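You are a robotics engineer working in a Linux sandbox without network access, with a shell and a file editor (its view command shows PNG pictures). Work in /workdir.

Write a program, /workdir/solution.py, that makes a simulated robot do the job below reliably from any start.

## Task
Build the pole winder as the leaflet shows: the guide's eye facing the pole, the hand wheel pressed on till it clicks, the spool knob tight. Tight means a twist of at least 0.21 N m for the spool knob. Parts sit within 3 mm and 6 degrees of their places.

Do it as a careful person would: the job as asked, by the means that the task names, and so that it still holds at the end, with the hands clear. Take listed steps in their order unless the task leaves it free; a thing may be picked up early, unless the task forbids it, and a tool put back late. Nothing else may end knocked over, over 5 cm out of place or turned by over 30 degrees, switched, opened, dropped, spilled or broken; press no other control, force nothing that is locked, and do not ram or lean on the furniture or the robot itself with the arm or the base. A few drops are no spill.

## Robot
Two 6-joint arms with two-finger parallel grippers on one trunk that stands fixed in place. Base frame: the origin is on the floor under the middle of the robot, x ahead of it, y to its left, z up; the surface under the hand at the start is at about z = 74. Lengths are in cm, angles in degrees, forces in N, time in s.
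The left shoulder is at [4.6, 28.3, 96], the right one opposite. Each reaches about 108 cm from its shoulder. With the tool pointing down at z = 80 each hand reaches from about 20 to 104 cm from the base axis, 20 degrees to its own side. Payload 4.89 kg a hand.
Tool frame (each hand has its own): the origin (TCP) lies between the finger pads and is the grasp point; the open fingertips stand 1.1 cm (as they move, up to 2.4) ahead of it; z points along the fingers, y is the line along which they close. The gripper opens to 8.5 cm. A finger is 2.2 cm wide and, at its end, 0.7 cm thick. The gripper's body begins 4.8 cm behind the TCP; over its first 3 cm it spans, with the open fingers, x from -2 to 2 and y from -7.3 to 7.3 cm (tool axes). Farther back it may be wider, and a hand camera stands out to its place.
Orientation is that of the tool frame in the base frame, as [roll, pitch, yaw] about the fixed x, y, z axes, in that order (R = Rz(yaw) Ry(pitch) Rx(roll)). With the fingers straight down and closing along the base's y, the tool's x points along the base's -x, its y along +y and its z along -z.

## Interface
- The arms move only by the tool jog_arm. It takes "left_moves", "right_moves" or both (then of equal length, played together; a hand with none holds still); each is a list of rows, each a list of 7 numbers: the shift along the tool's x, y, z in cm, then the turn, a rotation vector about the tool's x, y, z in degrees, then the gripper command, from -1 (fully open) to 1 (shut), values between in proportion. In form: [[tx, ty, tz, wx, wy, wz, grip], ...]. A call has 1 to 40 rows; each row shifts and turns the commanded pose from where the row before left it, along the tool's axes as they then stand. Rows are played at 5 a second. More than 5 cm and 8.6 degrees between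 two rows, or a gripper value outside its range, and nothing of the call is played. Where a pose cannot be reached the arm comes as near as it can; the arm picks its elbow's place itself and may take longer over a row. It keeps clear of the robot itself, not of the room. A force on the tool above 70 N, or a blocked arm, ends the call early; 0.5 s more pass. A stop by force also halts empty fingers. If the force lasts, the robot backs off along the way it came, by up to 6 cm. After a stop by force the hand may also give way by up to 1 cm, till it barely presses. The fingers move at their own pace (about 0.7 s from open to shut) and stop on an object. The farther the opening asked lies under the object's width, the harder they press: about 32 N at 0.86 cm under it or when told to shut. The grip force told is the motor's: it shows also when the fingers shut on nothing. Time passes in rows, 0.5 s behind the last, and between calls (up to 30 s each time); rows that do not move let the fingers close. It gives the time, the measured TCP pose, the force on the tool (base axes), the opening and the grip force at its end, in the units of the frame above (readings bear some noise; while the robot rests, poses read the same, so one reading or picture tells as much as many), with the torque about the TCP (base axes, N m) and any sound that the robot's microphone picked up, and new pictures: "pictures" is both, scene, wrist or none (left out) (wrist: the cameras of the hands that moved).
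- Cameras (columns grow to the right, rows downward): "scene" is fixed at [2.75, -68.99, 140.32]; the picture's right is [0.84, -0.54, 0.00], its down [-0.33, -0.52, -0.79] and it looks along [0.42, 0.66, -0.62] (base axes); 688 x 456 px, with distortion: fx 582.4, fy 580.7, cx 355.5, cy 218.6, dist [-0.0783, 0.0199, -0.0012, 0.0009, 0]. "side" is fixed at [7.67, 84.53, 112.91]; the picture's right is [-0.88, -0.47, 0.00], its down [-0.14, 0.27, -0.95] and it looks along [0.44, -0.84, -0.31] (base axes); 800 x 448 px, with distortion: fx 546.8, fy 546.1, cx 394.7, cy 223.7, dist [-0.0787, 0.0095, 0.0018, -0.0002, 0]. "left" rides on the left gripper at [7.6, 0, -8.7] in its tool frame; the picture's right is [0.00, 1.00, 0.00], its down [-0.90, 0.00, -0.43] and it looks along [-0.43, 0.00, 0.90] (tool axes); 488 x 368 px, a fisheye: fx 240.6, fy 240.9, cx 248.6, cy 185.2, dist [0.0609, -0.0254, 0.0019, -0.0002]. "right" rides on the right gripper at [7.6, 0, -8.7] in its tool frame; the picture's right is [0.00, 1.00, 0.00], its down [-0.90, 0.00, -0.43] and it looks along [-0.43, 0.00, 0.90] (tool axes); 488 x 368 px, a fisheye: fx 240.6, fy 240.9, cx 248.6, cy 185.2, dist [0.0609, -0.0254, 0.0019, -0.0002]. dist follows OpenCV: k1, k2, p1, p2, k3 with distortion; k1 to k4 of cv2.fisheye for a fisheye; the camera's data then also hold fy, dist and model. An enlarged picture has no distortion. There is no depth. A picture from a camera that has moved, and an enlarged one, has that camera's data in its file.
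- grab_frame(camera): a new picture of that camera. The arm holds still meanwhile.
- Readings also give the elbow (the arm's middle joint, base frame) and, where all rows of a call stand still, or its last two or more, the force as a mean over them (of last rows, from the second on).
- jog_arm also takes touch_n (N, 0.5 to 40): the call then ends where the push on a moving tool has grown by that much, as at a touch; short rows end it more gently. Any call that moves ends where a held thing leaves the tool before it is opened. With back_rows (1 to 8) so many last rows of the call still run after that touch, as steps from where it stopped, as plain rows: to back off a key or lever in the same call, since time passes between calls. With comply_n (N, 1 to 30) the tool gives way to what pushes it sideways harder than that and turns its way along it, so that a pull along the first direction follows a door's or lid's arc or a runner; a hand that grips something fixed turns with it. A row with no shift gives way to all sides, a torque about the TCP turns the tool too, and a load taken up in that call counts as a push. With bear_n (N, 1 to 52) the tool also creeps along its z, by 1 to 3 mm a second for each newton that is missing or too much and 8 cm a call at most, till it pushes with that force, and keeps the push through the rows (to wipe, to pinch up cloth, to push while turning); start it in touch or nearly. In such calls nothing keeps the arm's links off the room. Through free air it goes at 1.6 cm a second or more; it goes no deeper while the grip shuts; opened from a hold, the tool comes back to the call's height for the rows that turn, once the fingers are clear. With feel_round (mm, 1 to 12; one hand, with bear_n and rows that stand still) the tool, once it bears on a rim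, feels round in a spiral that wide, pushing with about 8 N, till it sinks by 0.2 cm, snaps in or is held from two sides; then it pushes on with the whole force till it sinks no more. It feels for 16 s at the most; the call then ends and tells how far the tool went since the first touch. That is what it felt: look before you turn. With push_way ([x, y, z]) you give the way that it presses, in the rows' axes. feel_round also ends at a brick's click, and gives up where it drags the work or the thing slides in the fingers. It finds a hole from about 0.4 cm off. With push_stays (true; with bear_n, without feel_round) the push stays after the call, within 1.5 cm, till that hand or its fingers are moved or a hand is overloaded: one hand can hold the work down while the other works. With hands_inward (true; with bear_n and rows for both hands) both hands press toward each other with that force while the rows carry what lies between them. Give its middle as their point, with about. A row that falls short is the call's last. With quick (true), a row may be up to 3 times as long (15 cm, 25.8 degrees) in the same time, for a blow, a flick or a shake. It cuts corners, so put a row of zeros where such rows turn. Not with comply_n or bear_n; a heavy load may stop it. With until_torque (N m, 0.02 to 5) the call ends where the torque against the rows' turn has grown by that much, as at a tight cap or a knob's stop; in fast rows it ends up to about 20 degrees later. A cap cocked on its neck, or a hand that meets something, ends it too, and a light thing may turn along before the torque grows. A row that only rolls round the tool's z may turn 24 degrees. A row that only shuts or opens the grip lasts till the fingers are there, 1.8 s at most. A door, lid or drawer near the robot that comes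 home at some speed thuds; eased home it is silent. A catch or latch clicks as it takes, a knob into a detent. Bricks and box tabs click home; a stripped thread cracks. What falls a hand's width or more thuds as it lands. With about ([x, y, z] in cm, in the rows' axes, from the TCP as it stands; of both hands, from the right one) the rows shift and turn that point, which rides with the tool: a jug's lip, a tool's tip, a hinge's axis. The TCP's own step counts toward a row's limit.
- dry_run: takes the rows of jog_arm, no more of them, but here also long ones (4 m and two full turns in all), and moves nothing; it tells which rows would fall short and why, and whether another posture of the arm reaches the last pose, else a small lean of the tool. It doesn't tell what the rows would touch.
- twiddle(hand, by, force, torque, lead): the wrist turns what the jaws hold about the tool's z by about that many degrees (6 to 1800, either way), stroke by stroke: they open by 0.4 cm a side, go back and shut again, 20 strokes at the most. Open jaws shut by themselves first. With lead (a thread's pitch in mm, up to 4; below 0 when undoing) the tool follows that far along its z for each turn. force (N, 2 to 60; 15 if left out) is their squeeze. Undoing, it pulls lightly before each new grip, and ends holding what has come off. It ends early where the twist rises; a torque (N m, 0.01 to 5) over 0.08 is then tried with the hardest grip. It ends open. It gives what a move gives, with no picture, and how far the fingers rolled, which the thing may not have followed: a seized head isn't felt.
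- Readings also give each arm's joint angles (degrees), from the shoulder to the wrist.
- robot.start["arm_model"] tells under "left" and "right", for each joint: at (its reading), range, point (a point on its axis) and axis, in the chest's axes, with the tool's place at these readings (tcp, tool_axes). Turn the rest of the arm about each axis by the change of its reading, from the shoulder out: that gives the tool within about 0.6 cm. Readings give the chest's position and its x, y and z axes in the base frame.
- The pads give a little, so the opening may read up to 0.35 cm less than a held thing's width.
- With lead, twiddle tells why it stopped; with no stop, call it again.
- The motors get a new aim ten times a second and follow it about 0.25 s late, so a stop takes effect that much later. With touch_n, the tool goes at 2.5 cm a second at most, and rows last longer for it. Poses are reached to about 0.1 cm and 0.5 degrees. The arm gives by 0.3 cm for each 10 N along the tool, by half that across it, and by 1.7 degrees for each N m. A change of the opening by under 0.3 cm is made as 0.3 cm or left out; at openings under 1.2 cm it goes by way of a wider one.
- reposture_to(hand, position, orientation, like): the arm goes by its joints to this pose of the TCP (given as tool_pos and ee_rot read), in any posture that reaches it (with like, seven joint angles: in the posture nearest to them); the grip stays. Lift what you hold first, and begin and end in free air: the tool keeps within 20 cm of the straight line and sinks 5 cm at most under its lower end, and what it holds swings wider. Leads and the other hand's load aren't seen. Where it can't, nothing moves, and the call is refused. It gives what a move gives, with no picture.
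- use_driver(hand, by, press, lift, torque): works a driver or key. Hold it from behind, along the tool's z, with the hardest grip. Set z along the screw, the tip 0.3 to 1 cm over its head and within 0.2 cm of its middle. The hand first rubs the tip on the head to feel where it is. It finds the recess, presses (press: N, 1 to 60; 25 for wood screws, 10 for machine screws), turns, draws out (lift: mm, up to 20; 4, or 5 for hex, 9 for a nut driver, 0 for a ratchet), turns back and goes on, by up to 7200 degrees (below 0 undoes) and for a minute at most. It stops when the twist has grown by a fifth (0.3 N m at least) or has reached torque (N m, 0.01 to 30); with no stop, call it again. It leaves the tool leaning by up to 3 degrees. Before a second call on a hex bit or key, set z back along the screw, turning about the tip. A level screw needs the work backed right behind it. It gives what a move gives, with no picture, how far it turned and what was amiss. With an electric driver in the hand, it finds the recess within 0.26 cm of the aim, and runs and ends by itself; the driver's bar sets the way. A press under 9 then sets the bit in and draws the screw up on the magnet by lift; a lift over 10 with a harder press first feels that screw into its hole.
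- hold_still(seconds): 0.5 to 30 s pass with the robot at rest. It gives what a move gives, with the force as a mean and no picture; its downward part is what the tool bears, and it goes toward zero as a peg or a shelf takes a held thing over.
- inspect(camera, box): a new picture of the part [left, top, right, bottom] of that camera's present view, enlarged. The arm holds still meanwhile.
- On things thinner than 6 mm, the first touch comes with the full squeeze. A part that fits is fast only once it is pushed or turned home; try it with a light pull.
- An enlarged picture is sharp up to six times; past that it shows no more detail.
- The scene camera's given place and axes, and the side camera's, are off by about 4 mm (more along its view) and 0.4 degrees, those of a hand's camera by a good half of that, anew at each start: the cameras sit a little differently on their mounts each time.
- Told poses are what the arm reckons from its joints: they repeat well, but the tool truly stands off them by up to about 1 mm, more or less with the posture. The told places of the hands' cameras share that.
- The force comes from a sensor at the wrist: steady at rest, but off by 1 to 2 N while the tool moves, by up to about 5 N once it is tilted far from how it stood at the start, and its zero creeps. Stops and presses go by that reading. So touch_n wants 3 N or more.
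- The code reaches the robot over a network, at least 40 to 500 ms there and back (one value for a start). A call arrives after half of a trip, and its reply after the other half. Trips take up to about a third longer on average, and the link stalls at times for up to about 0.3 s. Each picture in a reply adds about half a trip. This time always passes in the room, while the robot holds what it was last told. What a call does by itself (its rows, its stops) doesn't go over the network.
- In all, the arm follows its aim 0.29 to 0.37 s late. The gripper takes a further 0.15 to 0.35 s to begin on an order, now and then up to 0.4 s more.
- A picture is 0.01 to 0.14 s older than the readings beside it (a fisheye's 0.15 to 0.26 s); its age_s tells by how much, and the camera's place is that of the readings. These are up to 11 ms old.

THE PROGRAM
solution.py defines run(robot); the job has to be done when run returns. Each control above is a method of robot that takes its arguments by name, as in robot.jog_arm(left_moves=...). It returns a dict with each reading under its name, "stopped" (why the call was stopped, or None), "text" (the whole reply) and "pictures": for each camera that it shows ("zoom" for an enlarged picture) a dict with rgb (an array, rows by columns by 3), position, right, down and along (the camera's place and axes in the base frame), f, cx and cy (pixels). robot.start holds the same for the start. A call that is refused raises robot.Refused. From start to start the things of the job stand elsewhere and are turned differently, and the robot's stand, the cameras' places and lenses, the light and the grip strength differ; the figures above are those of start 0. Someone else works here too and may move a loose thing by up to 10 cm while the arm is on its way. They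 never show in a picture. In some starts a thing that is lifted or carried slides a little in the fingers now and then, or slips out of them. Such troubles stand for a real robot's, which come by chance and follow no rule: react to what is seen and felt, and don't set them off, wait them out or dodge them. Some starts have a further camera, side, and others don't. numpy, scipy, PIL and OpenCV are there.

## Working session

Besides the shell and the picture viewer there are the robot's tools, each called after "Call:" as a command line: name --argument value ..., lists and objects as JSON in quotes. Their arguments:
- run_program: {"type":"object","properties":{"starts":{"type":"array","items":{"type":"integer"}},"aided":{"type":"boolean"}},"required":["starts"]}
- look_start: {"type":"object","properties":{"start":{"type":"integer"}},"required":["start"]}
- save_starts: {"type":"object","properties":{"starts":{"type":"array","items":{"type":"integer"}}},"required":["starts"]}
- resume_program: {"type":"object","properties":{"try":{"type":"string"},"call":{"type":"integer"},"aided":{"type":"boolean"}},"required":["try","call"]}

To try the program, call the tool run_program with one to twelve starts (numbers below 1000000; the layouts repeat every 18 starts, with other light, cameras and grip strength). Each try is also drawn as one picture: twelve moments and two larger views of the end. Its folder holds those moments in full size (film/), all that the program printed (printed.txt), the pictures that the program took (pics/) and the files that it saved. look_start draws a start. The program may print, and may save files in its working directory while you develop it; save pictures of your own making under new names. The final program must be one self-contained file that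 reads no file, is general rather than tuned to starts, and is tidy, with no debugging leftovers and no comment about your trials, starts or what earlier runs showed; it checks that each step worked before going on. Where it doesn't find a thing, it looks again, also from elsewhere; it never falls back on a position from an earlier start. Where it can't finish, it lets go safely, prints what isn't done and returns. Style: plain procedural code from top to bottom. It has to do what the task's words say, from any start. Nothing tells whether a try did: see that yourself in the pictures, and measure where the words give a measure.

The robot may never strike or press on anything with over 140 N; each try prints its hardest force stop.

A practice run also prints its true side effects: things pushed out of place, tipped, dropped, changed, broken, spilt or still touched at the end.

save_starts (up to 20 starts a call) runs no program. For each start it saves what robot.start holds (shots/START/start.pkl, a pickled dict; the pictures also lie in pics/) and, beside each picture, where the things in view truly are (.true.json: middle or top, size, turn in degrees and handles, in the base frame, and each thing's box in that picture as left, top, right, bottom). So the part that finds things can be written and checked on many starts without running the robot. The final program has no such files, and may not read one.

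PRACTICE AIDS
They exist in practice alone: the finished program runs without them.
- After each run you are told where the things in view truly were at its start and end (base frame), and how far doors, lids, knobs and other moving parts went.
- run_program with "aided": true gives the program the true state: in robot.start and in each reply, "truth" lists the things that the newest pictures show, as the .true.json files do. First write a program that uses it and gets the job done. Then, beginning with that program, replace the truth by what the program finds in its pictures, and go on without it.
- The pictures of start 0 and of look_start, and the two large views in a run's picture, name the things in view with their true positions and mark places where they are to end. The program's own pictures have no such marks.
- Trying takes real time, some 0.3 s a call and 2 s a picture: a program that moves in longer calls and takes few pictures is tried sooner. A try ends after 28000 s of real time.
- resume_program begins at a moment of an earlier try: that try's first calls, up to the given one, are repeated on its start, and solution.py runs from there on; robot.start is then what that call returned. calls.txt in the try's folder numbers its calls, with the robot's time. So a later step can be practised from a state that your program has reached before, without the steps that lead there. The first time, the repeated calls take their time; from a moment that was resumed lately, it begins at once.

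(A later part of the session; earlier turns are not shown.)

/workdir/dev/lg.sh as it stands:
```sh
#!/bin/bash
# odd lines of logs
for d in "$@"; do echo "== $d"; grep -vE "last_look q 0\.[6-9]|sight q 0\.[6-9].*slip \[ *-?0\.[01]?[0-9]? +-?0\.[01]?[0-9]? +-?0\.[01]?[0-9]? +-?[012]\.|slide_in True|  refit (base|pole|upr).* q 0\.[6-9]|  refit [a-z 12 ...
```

Call:
run_program --starts '[72,76,78,80,81,82,83,84]' --aided true

```text
start 72: the program ran to its end; ended at 1135 s after 398 calls; force stops 0; side effects: none; picture: runs/021_start72/film.png
truly, at the start (base frame, cm): winder base middle [47.5, 1.0, 79.8], turned -90.0 degrees; drip pan middle [62.3, -6.7, 75.9], turned 93.0 degrees; upright middle [58.0, -21.0, 80.3], turned 170.0 degrees; bearing middle [48.8, -18.3, 76.0], turned 115.0 degrees; keeper middle [41.5, -20.0, 75.6], turned -90.0 degrees; upright middle [44.3, -28.9, 80.3], turned -99.0 degrees; bearing middle [49.3, -34.4, 76.0], turned 42.0 degrees; keeper middle [53.5, -40.1, 75.6], turned -109.0 degrees; wrapped pole middle [60.8, 27.3, 77.9], turned 0.0 degrees; felt brake pad middle [42.0, 38.1, 75.4], turned -136.0 degrees; twine spool middle [52.0, 31.2, 77.6], turned 59.0 degrees; twine guide middle [48.5, 23.5, 79.3], turned -90.0 degrees; hand wheel middle [41.5, -36.0, 76.3], turned -90.0 degrees; spool knob middle [53.4, 40.9, 75.7], turned -128.0 degrees; pole rest middle [60.5, 28.0, 75.7], turned -90.0 degrees; winder leaflet middle [80.0, -7.2, 87.3], turned -96.0 degrees
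truly, at the end (base frame, cm): winder base middle [47.5, 1.0, 79.8], turned -90.0 degrees; drip pan middle [51.1, 1.1, 78.5], turned 90.0 degrees; upright middle [51.1, -10.5, 81.1], turned 90.0 degrees; bearing middle [51.1, -10.4, 84.4], turned 90.0 degrees; keeper middle [51.1, 12.5, 86.2], turned 89.0 degrees; upright middle [51.1, 12.5, 81.1], turned 90.0 degrees; bearing middle [51.2, 12.5, 84.4], turned -90.0 degrees; keeper middle [51.1, -10.5, 86.2], turned -90.0 degrees; wrapped pole middle [51.1, 0.4, 84.8], turned 0.0 degrees; felt brake pad middle [42.9, 6.5, 78.0], turned -78.0 degrees; twine spool middle [42.9, 6.5, 81.2], turned 119.0 degrees; twine guide middle [48.5, 23.5, 79.3], turned -90.0 degrees; hand wheel middle [51.0, -14.0, 84.8], turned 0.0 degrees; spool knob middle [48.7, 44.9, 75.4], turned -113.0 degrees
Not done: knob, guide

start 76: the program ran to its end; ended at 1047 s after 371 calls; force stops 0; side effects: pw spool on the floor; picture: runs/021_start76/film.png
truly, at the start (base frame, cm): winder base middle [47.9, 11.5, 79.8], turned -90.0 degrees; drip pan middle [62.0, 8.1, 75.9], turned -90.0 degrees; upright middle [59.2, -12.3, 80.3], turned -45.0 degrees; bearing middle [50.4, -11.7, 76.0], turned -81.0 degrees; keeper middle [42.1, -9.5, 75.6], turned -90.0 degrees; upright middle [41.5, -30.1, 80.3], turned 42.0 degrees; bearing middle [53.9, -23.3, 76.0], turned 39.0 degrees; keeper middle [49.7, -29.4, 75.6], turned -117.0 degrees; wrapped pole middle [61.1, 37.8, 77.9], turned 0.0 degrees; felt brake pad middle [52.7, 43.3, 75.4], turned 104.0 degrees; twine spool middle [36.2, 48.8, 77.6], turned 133.0 degrees; twine guide middle [48.8, 34.0, 79.3], turned -90.0 degrees; hand wheel middle [44.1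, -17.1, 76.3], turned -6.0 degrees; spool knob middle [44.4, 48.9, 75.7], turned 128.0 degrees; pole rest middle [60.8, 38.5, 75.7], turned -90.0 degrees; winder leaflet middle [83.2, 4.9, 87.3], turned -106.0 degrees
truly, at the end (base frame, cm): winder base middle [47.9, 11.5, 79.8], turned -90.0 degrees; drip pan middle [51.6, 11.5, 78.5], turned -90.0 degrees; upright middle [51.5, 23.0, 81.1], turned 90.0 degrees; bearing middle [51.6, 23.1, 84.4], turned 90.0 degrees; keeper middle [51.5, 23.1, 86.2], turned 90.0 degrees; upright middle [51.6, 0.0, 81.1], turned 90.0 degrees; bearing middle [51.7, 0.0, 84.4], turned -90.0 degrees; keeper middle [51.6, 0.0, 86.2], turned -90.0 degrees; wrapped pole middle [51.6, 10.9, 84.8], turned 0.0 degrees; felt brake pad middle [43.3, 17.0, 78.0], turned 146.0 degrees; twine spool middle [40.2, 106.1, 2.2], turned 61.0 degrees; twine guide middle [48.8, 34.0, 79.3], turned -90.0 degrees; hand wheel middle [51.7, -3.4, 84.8], turned -180.0 degrees; spool knob middle [44.4, 48.9, 75.7], turned 128.0 degrees
Not done: spool, knob, guide

start 78: the program ran to its end; ended at 1128 s after 374 calls; force stops 0; side effects: none; picture: runs/021_start78/film.png
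truly, at the start (base frame, cm): winder base middle [42.5, 11.0, 79.8], turned -90.0 degrees; drip pan middle [56.5, 7.5, 75.9], turned -90.0 degrees; upright middle [55.5, -12.0, 80.3], turned 0.0 degrees; bearing middle [50.0, -8.9, 76.0], turned -78.0 degrees; keeper middle [36.5, -10.0, 75.6], turned -90.0 degrees; upright middle [55.0, -26.5, 80.3], turned -178.0 degrees; bearing middle [52.4, -18.2, 76.0], turned 63.0 degrees; keeper middle [46.0, -25.6, 75.6], turned -61.0 degrees; wrapped pole middle [55.8, 37.3, 77.9], turned 0.0 degrees; felt brake pad middle [39.9, 49.1, 75.4], turned 124.0 degrees; twine spool middle [32.1, 33.6, 77.6], turned 60.0 degrees; twine guide middle [43.5, 33.5, 79.3], turned -90.0 degrees; hand wheel middle [41.5, -17.9, 76.3], turned -96.0 degrees; spool knob middle [32.3, 44.3, 75.7], turned 76.0 degrees; pole rest middle [55.5, 38.0, 75.7], turned -90.0 degrees; winder leaflet middle [79.3, 12.1, 87.3], turned -81.0 degrees
truly, at the end (base frame, cm): winder base middle [42.5, 11.0, 79.8], turned -90.0 degrees; drip pan middle [46.1, 11.1, 78.5], turned -90.0 degrees; upright middle [46.2, -0.5, 81.1], turned -90.0 degrees; bearing middle [46.2, -0.5, 84.4], turned 90.0 degrees; keeper middle [46.1, 22.6, 86.2], turned 90.0 degrees; upright middle [46.1, 22.5, 81.1], turned 90.0 degrees; bearing middle [46.2, 22.6, 84.4], turned -90.0 degrees; keeper middle [46.1, -0.5, 86.2], turned -90.0 degrees; wrapped pole middle [46.3, 10.4, 84.8], turned 0.0 degrees; felt brake pad middle [37.9, 16.5, 78.0], turned 136.0 degrees; twine spool middle [37.9, 16.5, 81.2], turned 105.0 degrees; twine guide middle [43.5, 33.5, 79.3], turned -90.0 degrees; hand wheel middle [46.3, -3.9, 84.8], turned 0.0 degrees; spool knob middle [26.0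, 48.2, 74.8], turned 16.0 degrees; pole rest middle [55.5, 38.0, 75.7], turned -90.0 degrees
Not done: knob, guide

start 80: the program ran to its end; ended at 345 s after 104 calls; force stops 0; side effects: none; picture: runs/021_start80/film.png
truly, at the start (base frame, cm): winder base middle [42.5, 12.5, 79.8], turned -89.0 degrees; drip pan middle [56.5, 9.2, 75.9], turned -89.0 degrees; upright middle [54.6, -6.5, 80.3], turned 174.0 degrees; bearing middle [45.3, -8.7, 76.0], turned 94.0 degrees; keeper middle [37.6, -10.3, 75.6], turned -78.0 degrees; upright middle [53.5, -26.9, 80.3], turned 15.0 degrees; bearing middle [44.3, -28.9, 76.0], turned 32.0 degrees; keeper middle [44.9, -22.2, 75.6], turned 127.0 degrees; wrapped pole middle [55.3, 38.9, 77.9], turned 1.0 degrees; felt brake pad middle [30.6, 8.2, 75.4], turned -13.0 degrees; twine spool middle [40.0, 49.8, 77.6], turned 21.0 degrees; twine guide middle [43.1, 34.9, 79.3], turned -89.0 degrees; hand wheel middle [35.7, -26.8, 76.3], turned 88.0 degrees; spool knob middle [30.5, 50.7, 75.7], turned 99.0 degrees; winder board middle [45.0, 12.5, 74.4], turned -89.0 degrees; winder leaflet middle [78.9, 9.3, 87.3], turned -84.0 degrees
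truly, at the end (base frame, cm): winder base middle [42.5, 12.5, 79.8], turned -89.0 degrees; drip pan middle [53.9, 3.1, 75.9], turned -89.0 degrees; upright middle [45.9, 24.0, 81.1], turned -89.0 degrees; bearing middle [45.3, -8.7, 76.0], turned 94.0 degrees; keeper middle [37.6, -10.3, 75.6], turned -78.0 degrees; upright middle [46.3, 1.0, 81.1], turned -89.0 degrees; bearing middle [44.3, -28.9, 76.0], turned 32.0 degrees; keeper middle [44.9, -22.2, 75.6], turned 127.0 degrees; wrapped pole middle [55.3, 38.9, 77.9], turned 1.0 degrees; felt brake pad middle [30.6, 8.2, 75.4], turned -13.0 degrees; twine spool middle [40.0, 49.8, 77.6], turned 21.0 degrees; twine guide middle [43.1, 34.9, 79.3], turned -89.0 degrees; hand wheel middle [35.7, -26.8, 76.3], turned 88.0 degrees; spool knob middle [30.5, 50.7, 75.7], turned 99.0 degrees; pole rest middle [55.0, 39.7, 75.7], turned -89.0 degrees
Not done: pan, bearing 1, bearing 2, pole, keeper 1, keeper 2, wheel, pad, spool, knob, guide

start 81: the program ran to its end; ended at 1185 s after 406 calls; force stops 0; side effects: none; picture: runs/021_start81/film.png
truly, at the start (base frame, cm): winder base middle [42.5, 1.0, 79.8], turned -90.0 degrees; drip pan middle [56.5, -2.5, 75.9], turned -90.0 degrees; upright middle [54.1, -16.3, 80.3], turned -155.0 degrees; bearing middle [51.9, -22.7, 76.0], turned -106.0 degrees; keeper middle [36.5, -20.0, 75.6], turned -90.0 degrees; upright middle [47.4, -33.5, 80.3], turned -147.0 degrees; bearing middle [35.5, -24.7, 76.0], turned 172.0 degrees; keeper middle [40.7, -28.2, 75.6], turned 6.0 degrees; wrapped pole middle [55.8, 27.3, 77.9], turned 0.0 degrees; felt brake pad middle [29.6, 18.0, 75.3], turned 166.0 degrees; twine spool middle [35.7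, 34.3, 77.6], turned -173.0 degrees; twine guide middle [43.5, 23.5, 79.3], turned -90.0 degrees; hand wheel middle [39.7, -36.1, 76.3], turned -5.0 degrees; spool knob middle [29.1, 37.1, 75.2], turned -20.0 degrees; winder leaflet middle [77.8, -4.2, 87.3], turned -94.0 degrees; pole rest middle [55.5, 28.0, 75.7], turned -90.0 degrees
truly, at the end (base frame, cm): winder base middle [42.5, 1.1, 79.8], turned -90.0 degrees; drip pan middle [46.1, 1.1, 78.5], turned -90.0 degrees; upright middle [46.1, -10.5, 81.1], turned 90.0 degrees; bearing middle [46.2, 12.6, 84.4], turned -90.0 degrees; keeper middle [46.1, 12.6, 86.2], turned 90.0 degrees; upright middle [46.1, 12.6, 81.1], turned 90.0 degrees; bearing middle [46.2, -10.5, 84.4], turned -90.0 degrees; keeper middle [46.1, -10.5, 86.2], turned -90.0 degrees; wrapped pole middle [46.2, 0.5, 84.8], turned 0.0 degrees; felt brake pad middle [37.9, 6.6, 78.0], turned 62.0 degrees; twine spool middle [37.9, 6.6, 81.2], turned -173.0 degrees; twine guide middle [43.5, 23.5, 79.3], turned -90.0 degrees; hand wheel middle [46.2, -13.9, 84.8], turned 0.0 degrees; spool knob middle [26.8, 33.4, 74.8], turned -37.0 degrees; pole rest middle [55.5, 28.0, 75.7], turned -90.0 degrees
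Not done: knob, guide

start 82: the program ran to its end; ended at 1030 s after 377 calls; force stops 0; side effects: none; picture: runs/021_start82/film.png
truly, at the start (base frame, cm): winder base middle [52.8, -2.8, 79.8], turned -92.0 degrees; drip pan middle [66.7, -6.7, 75.9], turned -92.0 degrees; upright middle [65.5, -20.5, 80.3], turned 73.0 degrees; bearing middle [58.9, -22.6, 76.0], turned -73.0 degrees; keeper middle [46.8, -26.1, 75.6], turned -110.0 degrees; upright middle [53.2, -43.1, 80.3], turned -167.0 degrees; bearing middle [55.7, -34.7, 76.0], turned 92.0 degrees; keeper middle [55.0, -29.5, 75.6], turned -116.0 degrees; wrapped pole middle [66.9, 23.1, 77.9], turned -2.0 degrees; felt brake pad middle [57.1, 36.4, 75.4], turned 26.0 degrees; twine spool middle [45.3, 37.9, 77.6], turned 74.0 degrees; twine guide middle [54.5, 19.7, 79.3], turned -92.0 degrees; hand wheel middle [64.1, -30.8, 76.3], turned -110.0 degrees; spool knob middle [42.2, 26.9, 75.7], turned 16.0 degrees; pole rest middle [66.6, 23.8, 75.7], turned -92.0 degrees; winder board middle [55.3, -2.8, 74.4], turned -92.0 degrees
truly, at the end (base frame, cm): winder base middle [52.8, -2.8, 79.8], turned -92.0 degrees; drip pan middle [56.4, -2.8, 78.5], turned -92.0 degrees; upright middle [56.1, -14.4, 81.1], turned 88.0 degrees; bearing middle [56.1, -14.3, 84.4], turned -92.0 degrees; keeper middle [56.8, 8.6, 86.2], turned 88.0 degrees; upright middle [56.7, 8.6, 81.1], turned 88.0 degrees; bearing middle [56.8, 8.7, 84.4], turned -92.0 degrees; keeper middle [56.1, -14.4, 86.2], turned -92.0 degrees; wrapped pole middle [56.5, -3.5, 84.8], turned -2.0 degrees; felt brake pad middle [48.3, 2.8, 78.0], turned 81.0 degrees; twine spool middle [48.4, 2.9, 81.2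], turned 131.0 degrees; twine guide middle [54.5, 19.7, 79.3], turned -92.0 degrees; hand wheel middle [56.0, -17.8, 84.8], turned 178.0 degrees; spool knob middle [42.3, 32.4, 75.7], turned -20.0 degrees
Not done: knob, guide

start 83: the program ran to its end; ended at 1949 s after 521 calls; force stops 0; side effects: none; picture: runs/021_start83/film.png
truly, at the start (base frame, cm): winder base middle [47.9, 17.1, 79.8], turned -91.0 degrees; drip pan middle [61.9, 13.5, 75.9], turned -91.0 degrees; upright middle [60.8, -3.9, 80.3], turned -4.0 degrees; bearing middle [41.3, -1.8, 76.0], turned 94.0 degrees; keeper middle [47.1, -5.4, 75.6], turned -12.0 degrees; upright middle [59.6, -21.8, 80.3], turned 81.0 degrees; bearing middle [55.4, -13.2, 76.0], turned 14.0 degrees; keeper middle [49.6, -14.1, 75.6], turned -38.0 degrees; wrapped pole middle [61.6, 43.2, 77.9], turned -1.0 degrees; felt brake pad middle [36.4, 42.5, 75.4], turned 135.0 degrees; twine spool middle [53.9, 54.6, 77.6], turned -105.0 degrees; twine guide middle [49.2, 39.6, 79.3], turned -91.0 degrees; hand wheel middle [42.6, -22.6, 76.3], turned -147.0 degrees; spool knob middle [42.4, 56.8, 75.7], turned -154.0 degrees; pole rest middle [61.3, 44.0, 75.7], turned -91.0 degrees; winder board middle [50.4, 17.1, 74.4], turned -91.0 degrees
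truly, at the end (base frame, cm): winder base middle [48.8, 16.0, 79.8], turned -91.0 degrees; drip pan middle [52.3, 16.0, 78.5], turned -91.0 degrees; upright middle [52.3, 4.5, 81.1], turned -91.0 degrees; bearing middle [52.3, 4.4, 84.4], turned 89.0 degrees; keeper middle [52.4, 27.5, 86.2], turned 89.0 degrees; upright middle [52.5, 27.5, 81.1], turned 89.0 degrees; bearing middle [52.4, 27.5, 84.4], turned -90.0 degrees; keeper middle [52.3, 4.4, 86.2], turned 89.0 degrees; wrapped pole middle [52.4, 15.1, 84.8], turned 0.0 degrees; felt brake pad middle [44.2, 21.6, 78.0], turned 8.0 degrees; twine spool middle [44.2, 21.5, 81.2], turned -12.0 degrees; twine guide middle [49.2, 39.6, 79.3], turned -91.0 degrees; hand wheel middle [52.4, 0.8, 84.8], turned 0.0 degrees; spool knob middle [44.2, 21.5, 84.8], turned -14.0 degrees
Not done: knob, guide

start 84: the program ran to its end; ended at 963 s after 353 calls; force stops 0; side effects: none; picture: runs/021_start84/film.png
truly, at the start (base frame, cm): winder base middle [49.3, 9.0, 79.8], turned -95.0 degrees; drip pan middle [66.5, 2.5, 75.9], turned -90.0 degrees; upright middle [67.1, -13.3, 80.3], turned 144.0 degrees; bearing middle [55.3, -11.8, 76.0], turned 76.0 degrees; keeper middle [45.9, -16.6, 75.6], turned 151.0 degrees; upright middle [67.7, -33.1, 80.3], turned -54.0 degrees; bearing middle [57.7, -32.2, 76.0], turned 11.0 degrees; keeper middle [56.4, -21.2, 75.6], turned -110.0 degrees; wrapped pole middle [65.8, 32.3, 77.9], turned 0.0 degrees; felt brake pad middle [44.0, 45.1, 75.4], turned -36.0 degrees; twine spool middle [42.0, 34.1, 77.6], turned -164.0 degrees; twine guide middle [53.5, 28.5, 79.3], turned -90.0 degrees; hand wheel middle [50.9, -35.0, 76.3], turned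 -113.0 degrees; spool knob middle [55.8, 45.2, 75.7], turned -158.0 degrees; winder board middle [55.0, 6.0, 74.4], turned -90.0 degrees; pole rest middle [65.5, 33.0, 75.7], turned -90.0 degrees
truly, at the end (base frame, cm): winder base middle [49.4, 9.0, 79.8], turned -95.0 degrees; drip pan middle [53.0, 8.6, 78.5], turned -95.0 degrees; upright middle [54.0, 20.2, 81.1], turned 84.0 degrees; bearing middle [54.1, 20.2, 84.4], turned 84.0 degrees; keeper middle [54.0, 20.2, 86.2], turned 84.0 degrees; upright middle [51.9, -2.8, 81.1], turned -95.0 degrees; bearing middle [51.9, -2.8, 84.4], turned 85.0 degrees; keeper middle [51.9, -2.8, 86.2], turned -96.0 degrees; wrapped pole middle [53.0, 8.1, 84.8], turned -6.0 degrees; felt brake pad middle [45.3, 14.9, 78.0], turned 17.0 degrees; twine spool middle [45.3, 15.0, 81.2], turned -125.0 degrees; twine guide middle [53.5, 28.5, 79.3], turned -90.0 degrees; hand wheel middle [51.6, -6.2, 84.8], turned -6.0 degrees; spool knob middle [51.2, 48.1, 75.7], turned -82.0 degrees
Not done: knob, guide
```

```bash
cd /workdir; for s in 72 76 78 80 81 82 83 84; do echo "== $s"; grep -E "will drop|DROPPED|SEARCH|found|FAILED|Error|PLAN.*None|SLIP|ASIDE" runs/021_start$s/log.txt | cut -c1-190; done
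```

```text
== 72
 45   140 will drop ['bearing 2', 'knob', 'guide']
142   415 SEARCH bearing 2 [ 48.8 -18.2  75. ]
150   441   found [ 50.5 -17.4  75.9] z axis [-0.  0.  1.] true ([50.4, -17.4, 76.0], 0) ([51.1, 12.6, 84.4], 0)
160   471 DROPPED bearing 2
162   476 SEARCH bearing 2 [ 49.8 -17.3  75. ]
170   505   found [ 50.1 -17.6  75.9] z axis [-0.01  0.    1.  ] true ([50.0, -17.6, 76.0], 0) ([51.1, 12.6, 84.4], 0)
387  1103 DROPPED knob
389  1108 SEARCH knob [53.  41.2 75. ]
397  1128   found [48.7 44.8 75.5] z axis [ 0.   -0.43 -0.9 ] true ([48.7, 44.9, 75.4], 154)
398  1135 PLAN knob None 22s
398  1135 FAILED knob [ -7.9   39.11 154.44]
== 76
 45   146 will drop ['bearing 2', 'knob', 'guide']
143   418 DROPPED bearing 2
145   423 SEARCH bearing 2 [ 53.2 -23.2  75. ]
153   449   found [ 52.6 -22.2  76.1] z axis [-0.01 -0.01  1.  ] true ([51.4, 23.0, 84.4], 0) ([52.5, -22.2, 76.0], 0)
340   962 SEARCH spool [36.2 48.8 75. ]
370  1042   found [52.4 18.9 80.3] z axis [-0.06 -0.07  1.  ] true ([40.2, 106.1, 2.2], 90) ([44.4, 48.9, 75.7], 0)
371  1047 PLAN spool None 4s
371  1047 FAILED spool [-0.93  9.36  5.61]
== 78
 45   149 will drop ['bearing 2', 'knob', 'guide']
160   476 DROPPED bearing 2
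162   481 SEARCH bearing 2 [49.3 -9.  74.9]
170   509   found [46.8 -8.9 76.1] z axis [-0.   -0.02  1.  ] true ([46.8, -8.8, 76.0], 0) ([46.2, 22.5, 84.4], 0)
363  1099 DROPPED knob
365  1104 SEARCH knob [31.9 44.6 74.9]
373  1121   found [26.1 48.2 74.8] z axis [ 0.01  0.01 -1.  ] true ([26.0, 48.2, 74.8], 180)
374  1128 PLAN knob None 1s
374  1128 FAILED knob [ -8.46  33.83 179.35]
== 80
 45   155 will drop ['bearing 2', 'knob', 'guide']
 95   313 SEARCH pan [56.5  9.2 75.9]
103   338   found [53.8  3.2 75.8] z axis [-0.01  0.01 -1.  ] true ([53.9, 3.1, 75.9], 0)
104   345 PLAN pan None 0s
104   345 FAILED pan [ -0.67  12.19 179.42]
== 81
 50   161 will drop ['bearing 2', 'knob', 'guide']
179   512 DROPPED bearing 2
181   517 SEARCH bearing 2 [ 34.8 -24.4  75. ]
189   544   found [ 34.6 -24.3  76. ] z axis [ 0.01 -0.    1.  ] true ([46.1, 12.5, 84.4], 0) ([34.5, -24.5, 76.0], 0)
395  1153 DROPPED knob
397  1158 SEARCH knob [29.3 37.4 75. ]
405  1177   found [27.  33.4 74.9] z axis [ 0.01  0.02 -1.  ] true ([26.8, 33.4, 74.8], 180)
406  1185 PLAN knob None 2s
406  1185 FAILED knob [ -8.17  28.93 178.7 ]
== 82
 45   141 will drop ['bearing 2', 'knob', 'guide']
145   395 DROPPED bearing 2
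147   400 SEARCH bearing 2 [ 58.2 -22.6  74.9]
155   428   found [ 58.  -22.7  76.1] z axis [-0.01  0.01  1.  ] true ([58.0, -22.6, 76.0], 0) ([56.7, 8.6, 84.4], 0)
325   889 SEARCH spool [45.4 37.9 77.6]
333   908   found [49.  33.5 77.5] z axis [0. 0. 1.] true ([49.0, 33.6, 77.6], 0) ([42.2, 26.9, 75.7], 0)
366  1001 DROPPED knob
368  1006 SEARCH knob [41.7 27.2 74.9]
376  1021   found [42.5 32.3 75.7] z axis [ 0.01  0.01 -1.  ] true ([42.3, 32.4, 75.7], 180)
377  1030 PLAN knob None 20s
377  1030 FAILED knob [ -7.34  30.2  179.21]
== 83
 46   167 will drop ['bearing 2', 'knob', 'guide']
139   459 DROPPED bearing 2
141   465 SEARCH bearing 2 [40.6 -1.6 74.9]
149   496   found [39.9 -1.7 76. ] z axis [-0.01  0.    1.  ] true ([39.8, -1.7, 76.0], 0) ([51.7, 28.6, 84.4], 0)
337  1088 DROPPED knob
339  1094 SEARCH knob [42.  57.3 74.9]
347  1113   found [37.9 60.9 74.8] z axis [-0.01  0.46  0.89] true ([37.8, 61.1, 75.4], 154)
520  1943 FAILED knob [-0.25  0.18  6.68]
== 84
 45   145 will drop ['bearing 2', 'knob', 'guide']
138   375 DROPPED bearing 2
140   379 SEARCH bearing 2 [ 56.9 -32.2  75. ]
148   406   found [ 56.9 -32.3  76. ] z axis [-0.01 -0.    1.  ] true ([54.0, 20.1, 84.4], 0) ([56.9, -32.4, 76.0], 0)
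342   934 DROPPED knob
344   939 SEARCH knob [55.3 45.5 75. ]
352   957   found [51.2 48.2 75.8] z axis [-0.02  0.01 -1.  ] true ([51.2, 48.1, 75.7], 180)
353   963 PLAN knob None 1s
353   963 FAILED knob [ -7.34  33.73 178.32]
```

```bash
cd /workdir && sed -n '/^33[0-9]/,/^35[0-9]/p' runs/021_start76/log.txt | cut -c1-170 | head -20; W=170 dev/lg.sh runs/021_start76 | head -20; sed -n '/^34[0-9]/,$p' runs/021_start83/log.txt | grep -v "refit base" | cut -c1-170 | head -70
```

```text
330   927   refit pad  q 0.78 [-0.04  0.04  0.03  0.65 -0.62 -0.  ]
330   927 DONE pad [0.03 0.05 0.9 ]
332   939 PLAN spool ('left', 'w', 4.4, 'cost 0.7', 'tilt 15', '') 4s
334   946   last_look q 0.89 [-0.01 -0.   -0.    0.02  0.01 -0.14]
338   957    . l  F [-1. -1. -2.] w 2.13 7: the held thing left the tool 
338   957    NOT holding 2.13 2.2
339   960    . l  F [-1. -1. -2.] w 5.57  {'heard': 'thud'}
340   962 SEARCH spool [36.2 48.8 75. ]
344   968 cand spool q 0.43/0.37 [32.8 45.2 75.4] r 20 tilt 88 fallen 4s
348   981 cand spool q 0.21/0.19 [32.4 46.2 77.4] r 3 tilt 89 fallen 2s
352   991 cand spool q 0.28/0.23 [32.7 40.4 76.9] r 3 tilt 94 fallen 2s
== runs/021_start76
 45   146 will drop ['bearing 2', 'knob', 'guide']
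127   378    trace 0.23:1/1 0.22:5/0 0.21:7/1 0.21:10/1 0.20:14/2 0.22:5/0 0.23:0/1
143   418 DROPPED bearing 2
143   418    NOT holding 0.0 31.9
145   423 SEARCH bearing 2 [ 53.2 -23.2  75. ]
149   429 cand bearing 2 q 0.61/0.24 [ 52.6 -22.3  76. ] r 20 tilt 2 fallen 12s
153   449 cand bearing 2 q 0.86/0.41 [ 52.6 -22.2  76.1] r 3 tilt 1 fallen 4s
153   449   found [ 52.6 -22.2  76.1] z axis [-0.01 -0.01  1.  ] true ([51.4, 23.0, 84.4], 0) ([52.5, -22.2, 76.0], 0)
193   566   sight q 0.70 2 slip [-0.   -0.09  0.51  0.3 ] w 4.92
203   605 PLAN keeper 1 ('right', 'w', 5.6, 'cost 3.7', 'tilt 0', 'SPARE') 4s
218   648    . r  5 F [0. 1. 1.] w 5.6 9: touch 
310   885    . l  F [-1.  0. -0.] w 3.65 4: the held thing left the tool 
325   922    trace 3.66:-1/1 3.63:1/4 3.42:-0/1 3.23:-0/1 3.12:-0/0 -0.31:-0/0
338   957    . l  F [-1. -1. -2.] w 2.13 7: the held thing left the tool 
338   957    NOT holding 2.13 2.2
339   960    . l  F [-1. -1. -2.] w 5.57  {'heard': 'thud'}
340   962 SEARCH spool [36.2 48.8 75. ]
344   968 cand spool q 0.43/0.37 [32.8 45.2 75.4] r 20 tilt 88 fallen 4s
348   981 cand spool q 0.21/0.19 [32.4 46.2 77.4] r 3 tilt 89 fallen 2s
343  1101 cand knob q 0.58/0.18 [37.9 60.9 74.9] r 20 tilt 30 fallen 3s
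347  1113 cand knob q 0.80/0.00 [37.9 60.9 74.8] r 3 tilt 28 fallen 2s
347  1113   found [37.9 60.9 74.8] z axis [-0.01  0.46  0.89] true ([37.8, 61.1, 75.4], 154)
347  1113   no route left [ 34.  38. 112.]
348  1121   no route left [ 34.  38. 112.]
348  1121 PLAN knob ('left', 'w', 3.14, 'cost 4.6', 'tilt 15', 'SPARE') 13s
350  1139   last_look q 0.84 [ 0.03 -0.11 -0.01 -0.32  0.62 -0.26]
359  1163   sight q 0.71 1 slip [ 0.02  0.01 -0.03 -0.35] w 3.16
365  1178   refit knob  q 0.84 [ 0.    0.02 -0.7   0.05  0.85  0.  ]
366  1185 PLAN knob ('left', 'w', 3.14, 'cost 3.3', 'tilt 1', '') 1s
368  1190   last_look q 0.74 [-0.05  0.05 -0.    0.    0.01  0.26]
379  1220   sight q 0.81 2 slip [ 0.03  0.1  -0.04  0.2 ] w 3.13
381  1229   slide_in True [ 0.04  0.03 -0.34 -0.28 -0.23  0.25]
382  1250    . l twiddle 900 0.3255 1.25 F [-1.  1. -1.] w 1.73 the grip shut on nothing {'fingers rolled': 60.0, 'strokes': 1}
383  1325    . l twiddle -700 -1.25 F [-1.  0. -0.] w 2.69  {'fingers rolled': -700.0, 'strokes': 6}
384  1328    . l twiddle -700 -1.25 F [-1.  1. -0.] w 0.0 the jaws are shut, and hold nothing {'fingers rolled': 0.0, 'strokes': 0}
385  1330    NOT holding 0.0 31.3
390  1336   refit knob  q 0.77 [-0.06  0.03 -0.65  1.8   0.4   0.  ]
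397  1356   refit knob  q 0.79 [-0.03 -0.01 -0.61  1.52 -0.89  0.  ]
398  1361 PLAN knob ('left', 'w', 3.14, 'cost 3.1', 'tilt 2', '') 2s
400  1366   last_look q 0.78 [-0.01  0.02 -0.    0.03  0.06  2.14]
411  1395   sight q 0.80 2 slip [-0.09  0.11  0.05  2.5 ] w 3.13
413  1404   slide_in True [-0.09  0.03 -0.31  0.2  -0.11  0.01]
414  1425    . l twiddle 900 0.3255 1.25 F [-1. -0. -0.] w 1.73 the grip shut on nothing {'fingers rolled': 60.0, 'strokes': 1}
415  1473    . l twiddle -700 -1.25 F [-1. -0. -0.] w 0.0 the grip shut on nothing {'fingers rolled': -361.0, 'strokes': 4}
416  1475    NOT holding 0.0 31.3
421  1480   refit knob  q 0.78 [ 0.    0.03 -0.68  1.32  0.41  0.  ]
428  1501   refit knob  q 0.60 [-0.14 -0.1  -0.2  -3.21  6.75  0.04]
429  1507 PLAN knob ('left', 'w', 3.14, 'cost 2.0', 'tilt 7', '') 2s
431  1512   last_look q 0.79 [  0.26   0.17   0.17   6.   -11.24  -0.23]
442  1541   sight q 0.79 2 slip [-0.19  0.08  0.58  6.16] w 3.16
444  1554   slide_in True [ 0.03  0.03 -0.34 -0.17  0.11  0.16]
445  1575    . l twiddle 900 0.3255 1.25 F [-1. -0.  0.] w 0.0 the grip shut on nothing {'fingers rolled': 60.0, 'strokes': 1}
446  1578    . l twiddle -700 -1.25 F [-1.  0. -0.] w 0.0 the jaws are shut, and hold nothing {'fingers rolled': 0.0, 'strokes': 0}
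447  1580    NOT holding 0.0 25.6
452  1585   refit knob  q 0.78 [ 0.01 -0.   -0.64  1.04  0.28  0.  ]
459  1605   refit knob  q 0.77 [ 0.08 -0.05 -0.6   0.7  -1.63  0.  ]
460  1610 PLAN knob ('left', 'w', 3.14, 'cost 3.1', 'tilt 2', '') 2s
462  1616   last_look q 0.76 [-0.07  0.07 -0.   -0.05 -0.01 -1.57]
471  1639   sight q 0.81 2 slip [-0.12  0.06  0.07  1.79] w 3.2
473  1648   slide_in True [-0.01  0.03 -0.27  0.21 -0.09  0.02]
474  1669    . l twiddle 900 0.3255 1.25 F [-0.  0.  2.] w 1.8 the grip shut on nothing {'fingers rolled': 60.0, 'strokes': 1}
475  1749    . l twiddle -700 -1.25 F [-0. -0. -0.] w 2.79  {'fingers rolled': -700.0, 'strokes': 6}
476  1750    . l twiddle -700 -1.25 F [-1. -1.  0.] w 0.0 the grip shut on nothing {'fingers rolled': 0.0, 'strokes': 0}
477  1752    NOT holding 0.0 30.6
482  1758   refit knob  q 0.77 [-0.05  0.03 -0.64  1.41  0.03  0.  ]
489  1777   refit knob  q 0.78 [-0.01 -0.02 -0.61  0.86 -1.27  0.  ]
490  1783 PLAN knob ('left', 'w', 3.14, 'cost 3.1', 'tilt 1', '') 1s
492  1788   last_look q 0.79 [-0.02  0.07 -0.01  0.09  0.06  4.26]
503  1817   sight q 0.79 2 slip [ 0.01  0.06 -0.03  1.57] w 3.13
505  1826   slide_in True [ 0.03  0.04 -0.29 -0.22 -0.11 -0.23]
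506  1847    . l twiddle 900 0.3255 1.25 F [-1. -0.  0.] w 1.77 the grip shut on nothing {'fingers rolled': 60.0, 'strokes': 1}
507  1916    . l twiddle -700 -1.25 F [-1. -1.  2.] w 0.0 the grip shut on nothing {'fingers rolled': -541.0, 'strokes': 5}
508  1918    NOT holding 0.0 31.2
513  1923   refit knob  q 0.78 [-0.06  0.06 -0.69  1.63  0.74  0.  ]
520  1943   refit knob  q 0.61 [-0.14 -0.11 -0.25 -4.72  4.73  0.04]
520  1943 FAILED knob [-0.25  0.18  6.68]
521  1949 END 11
```

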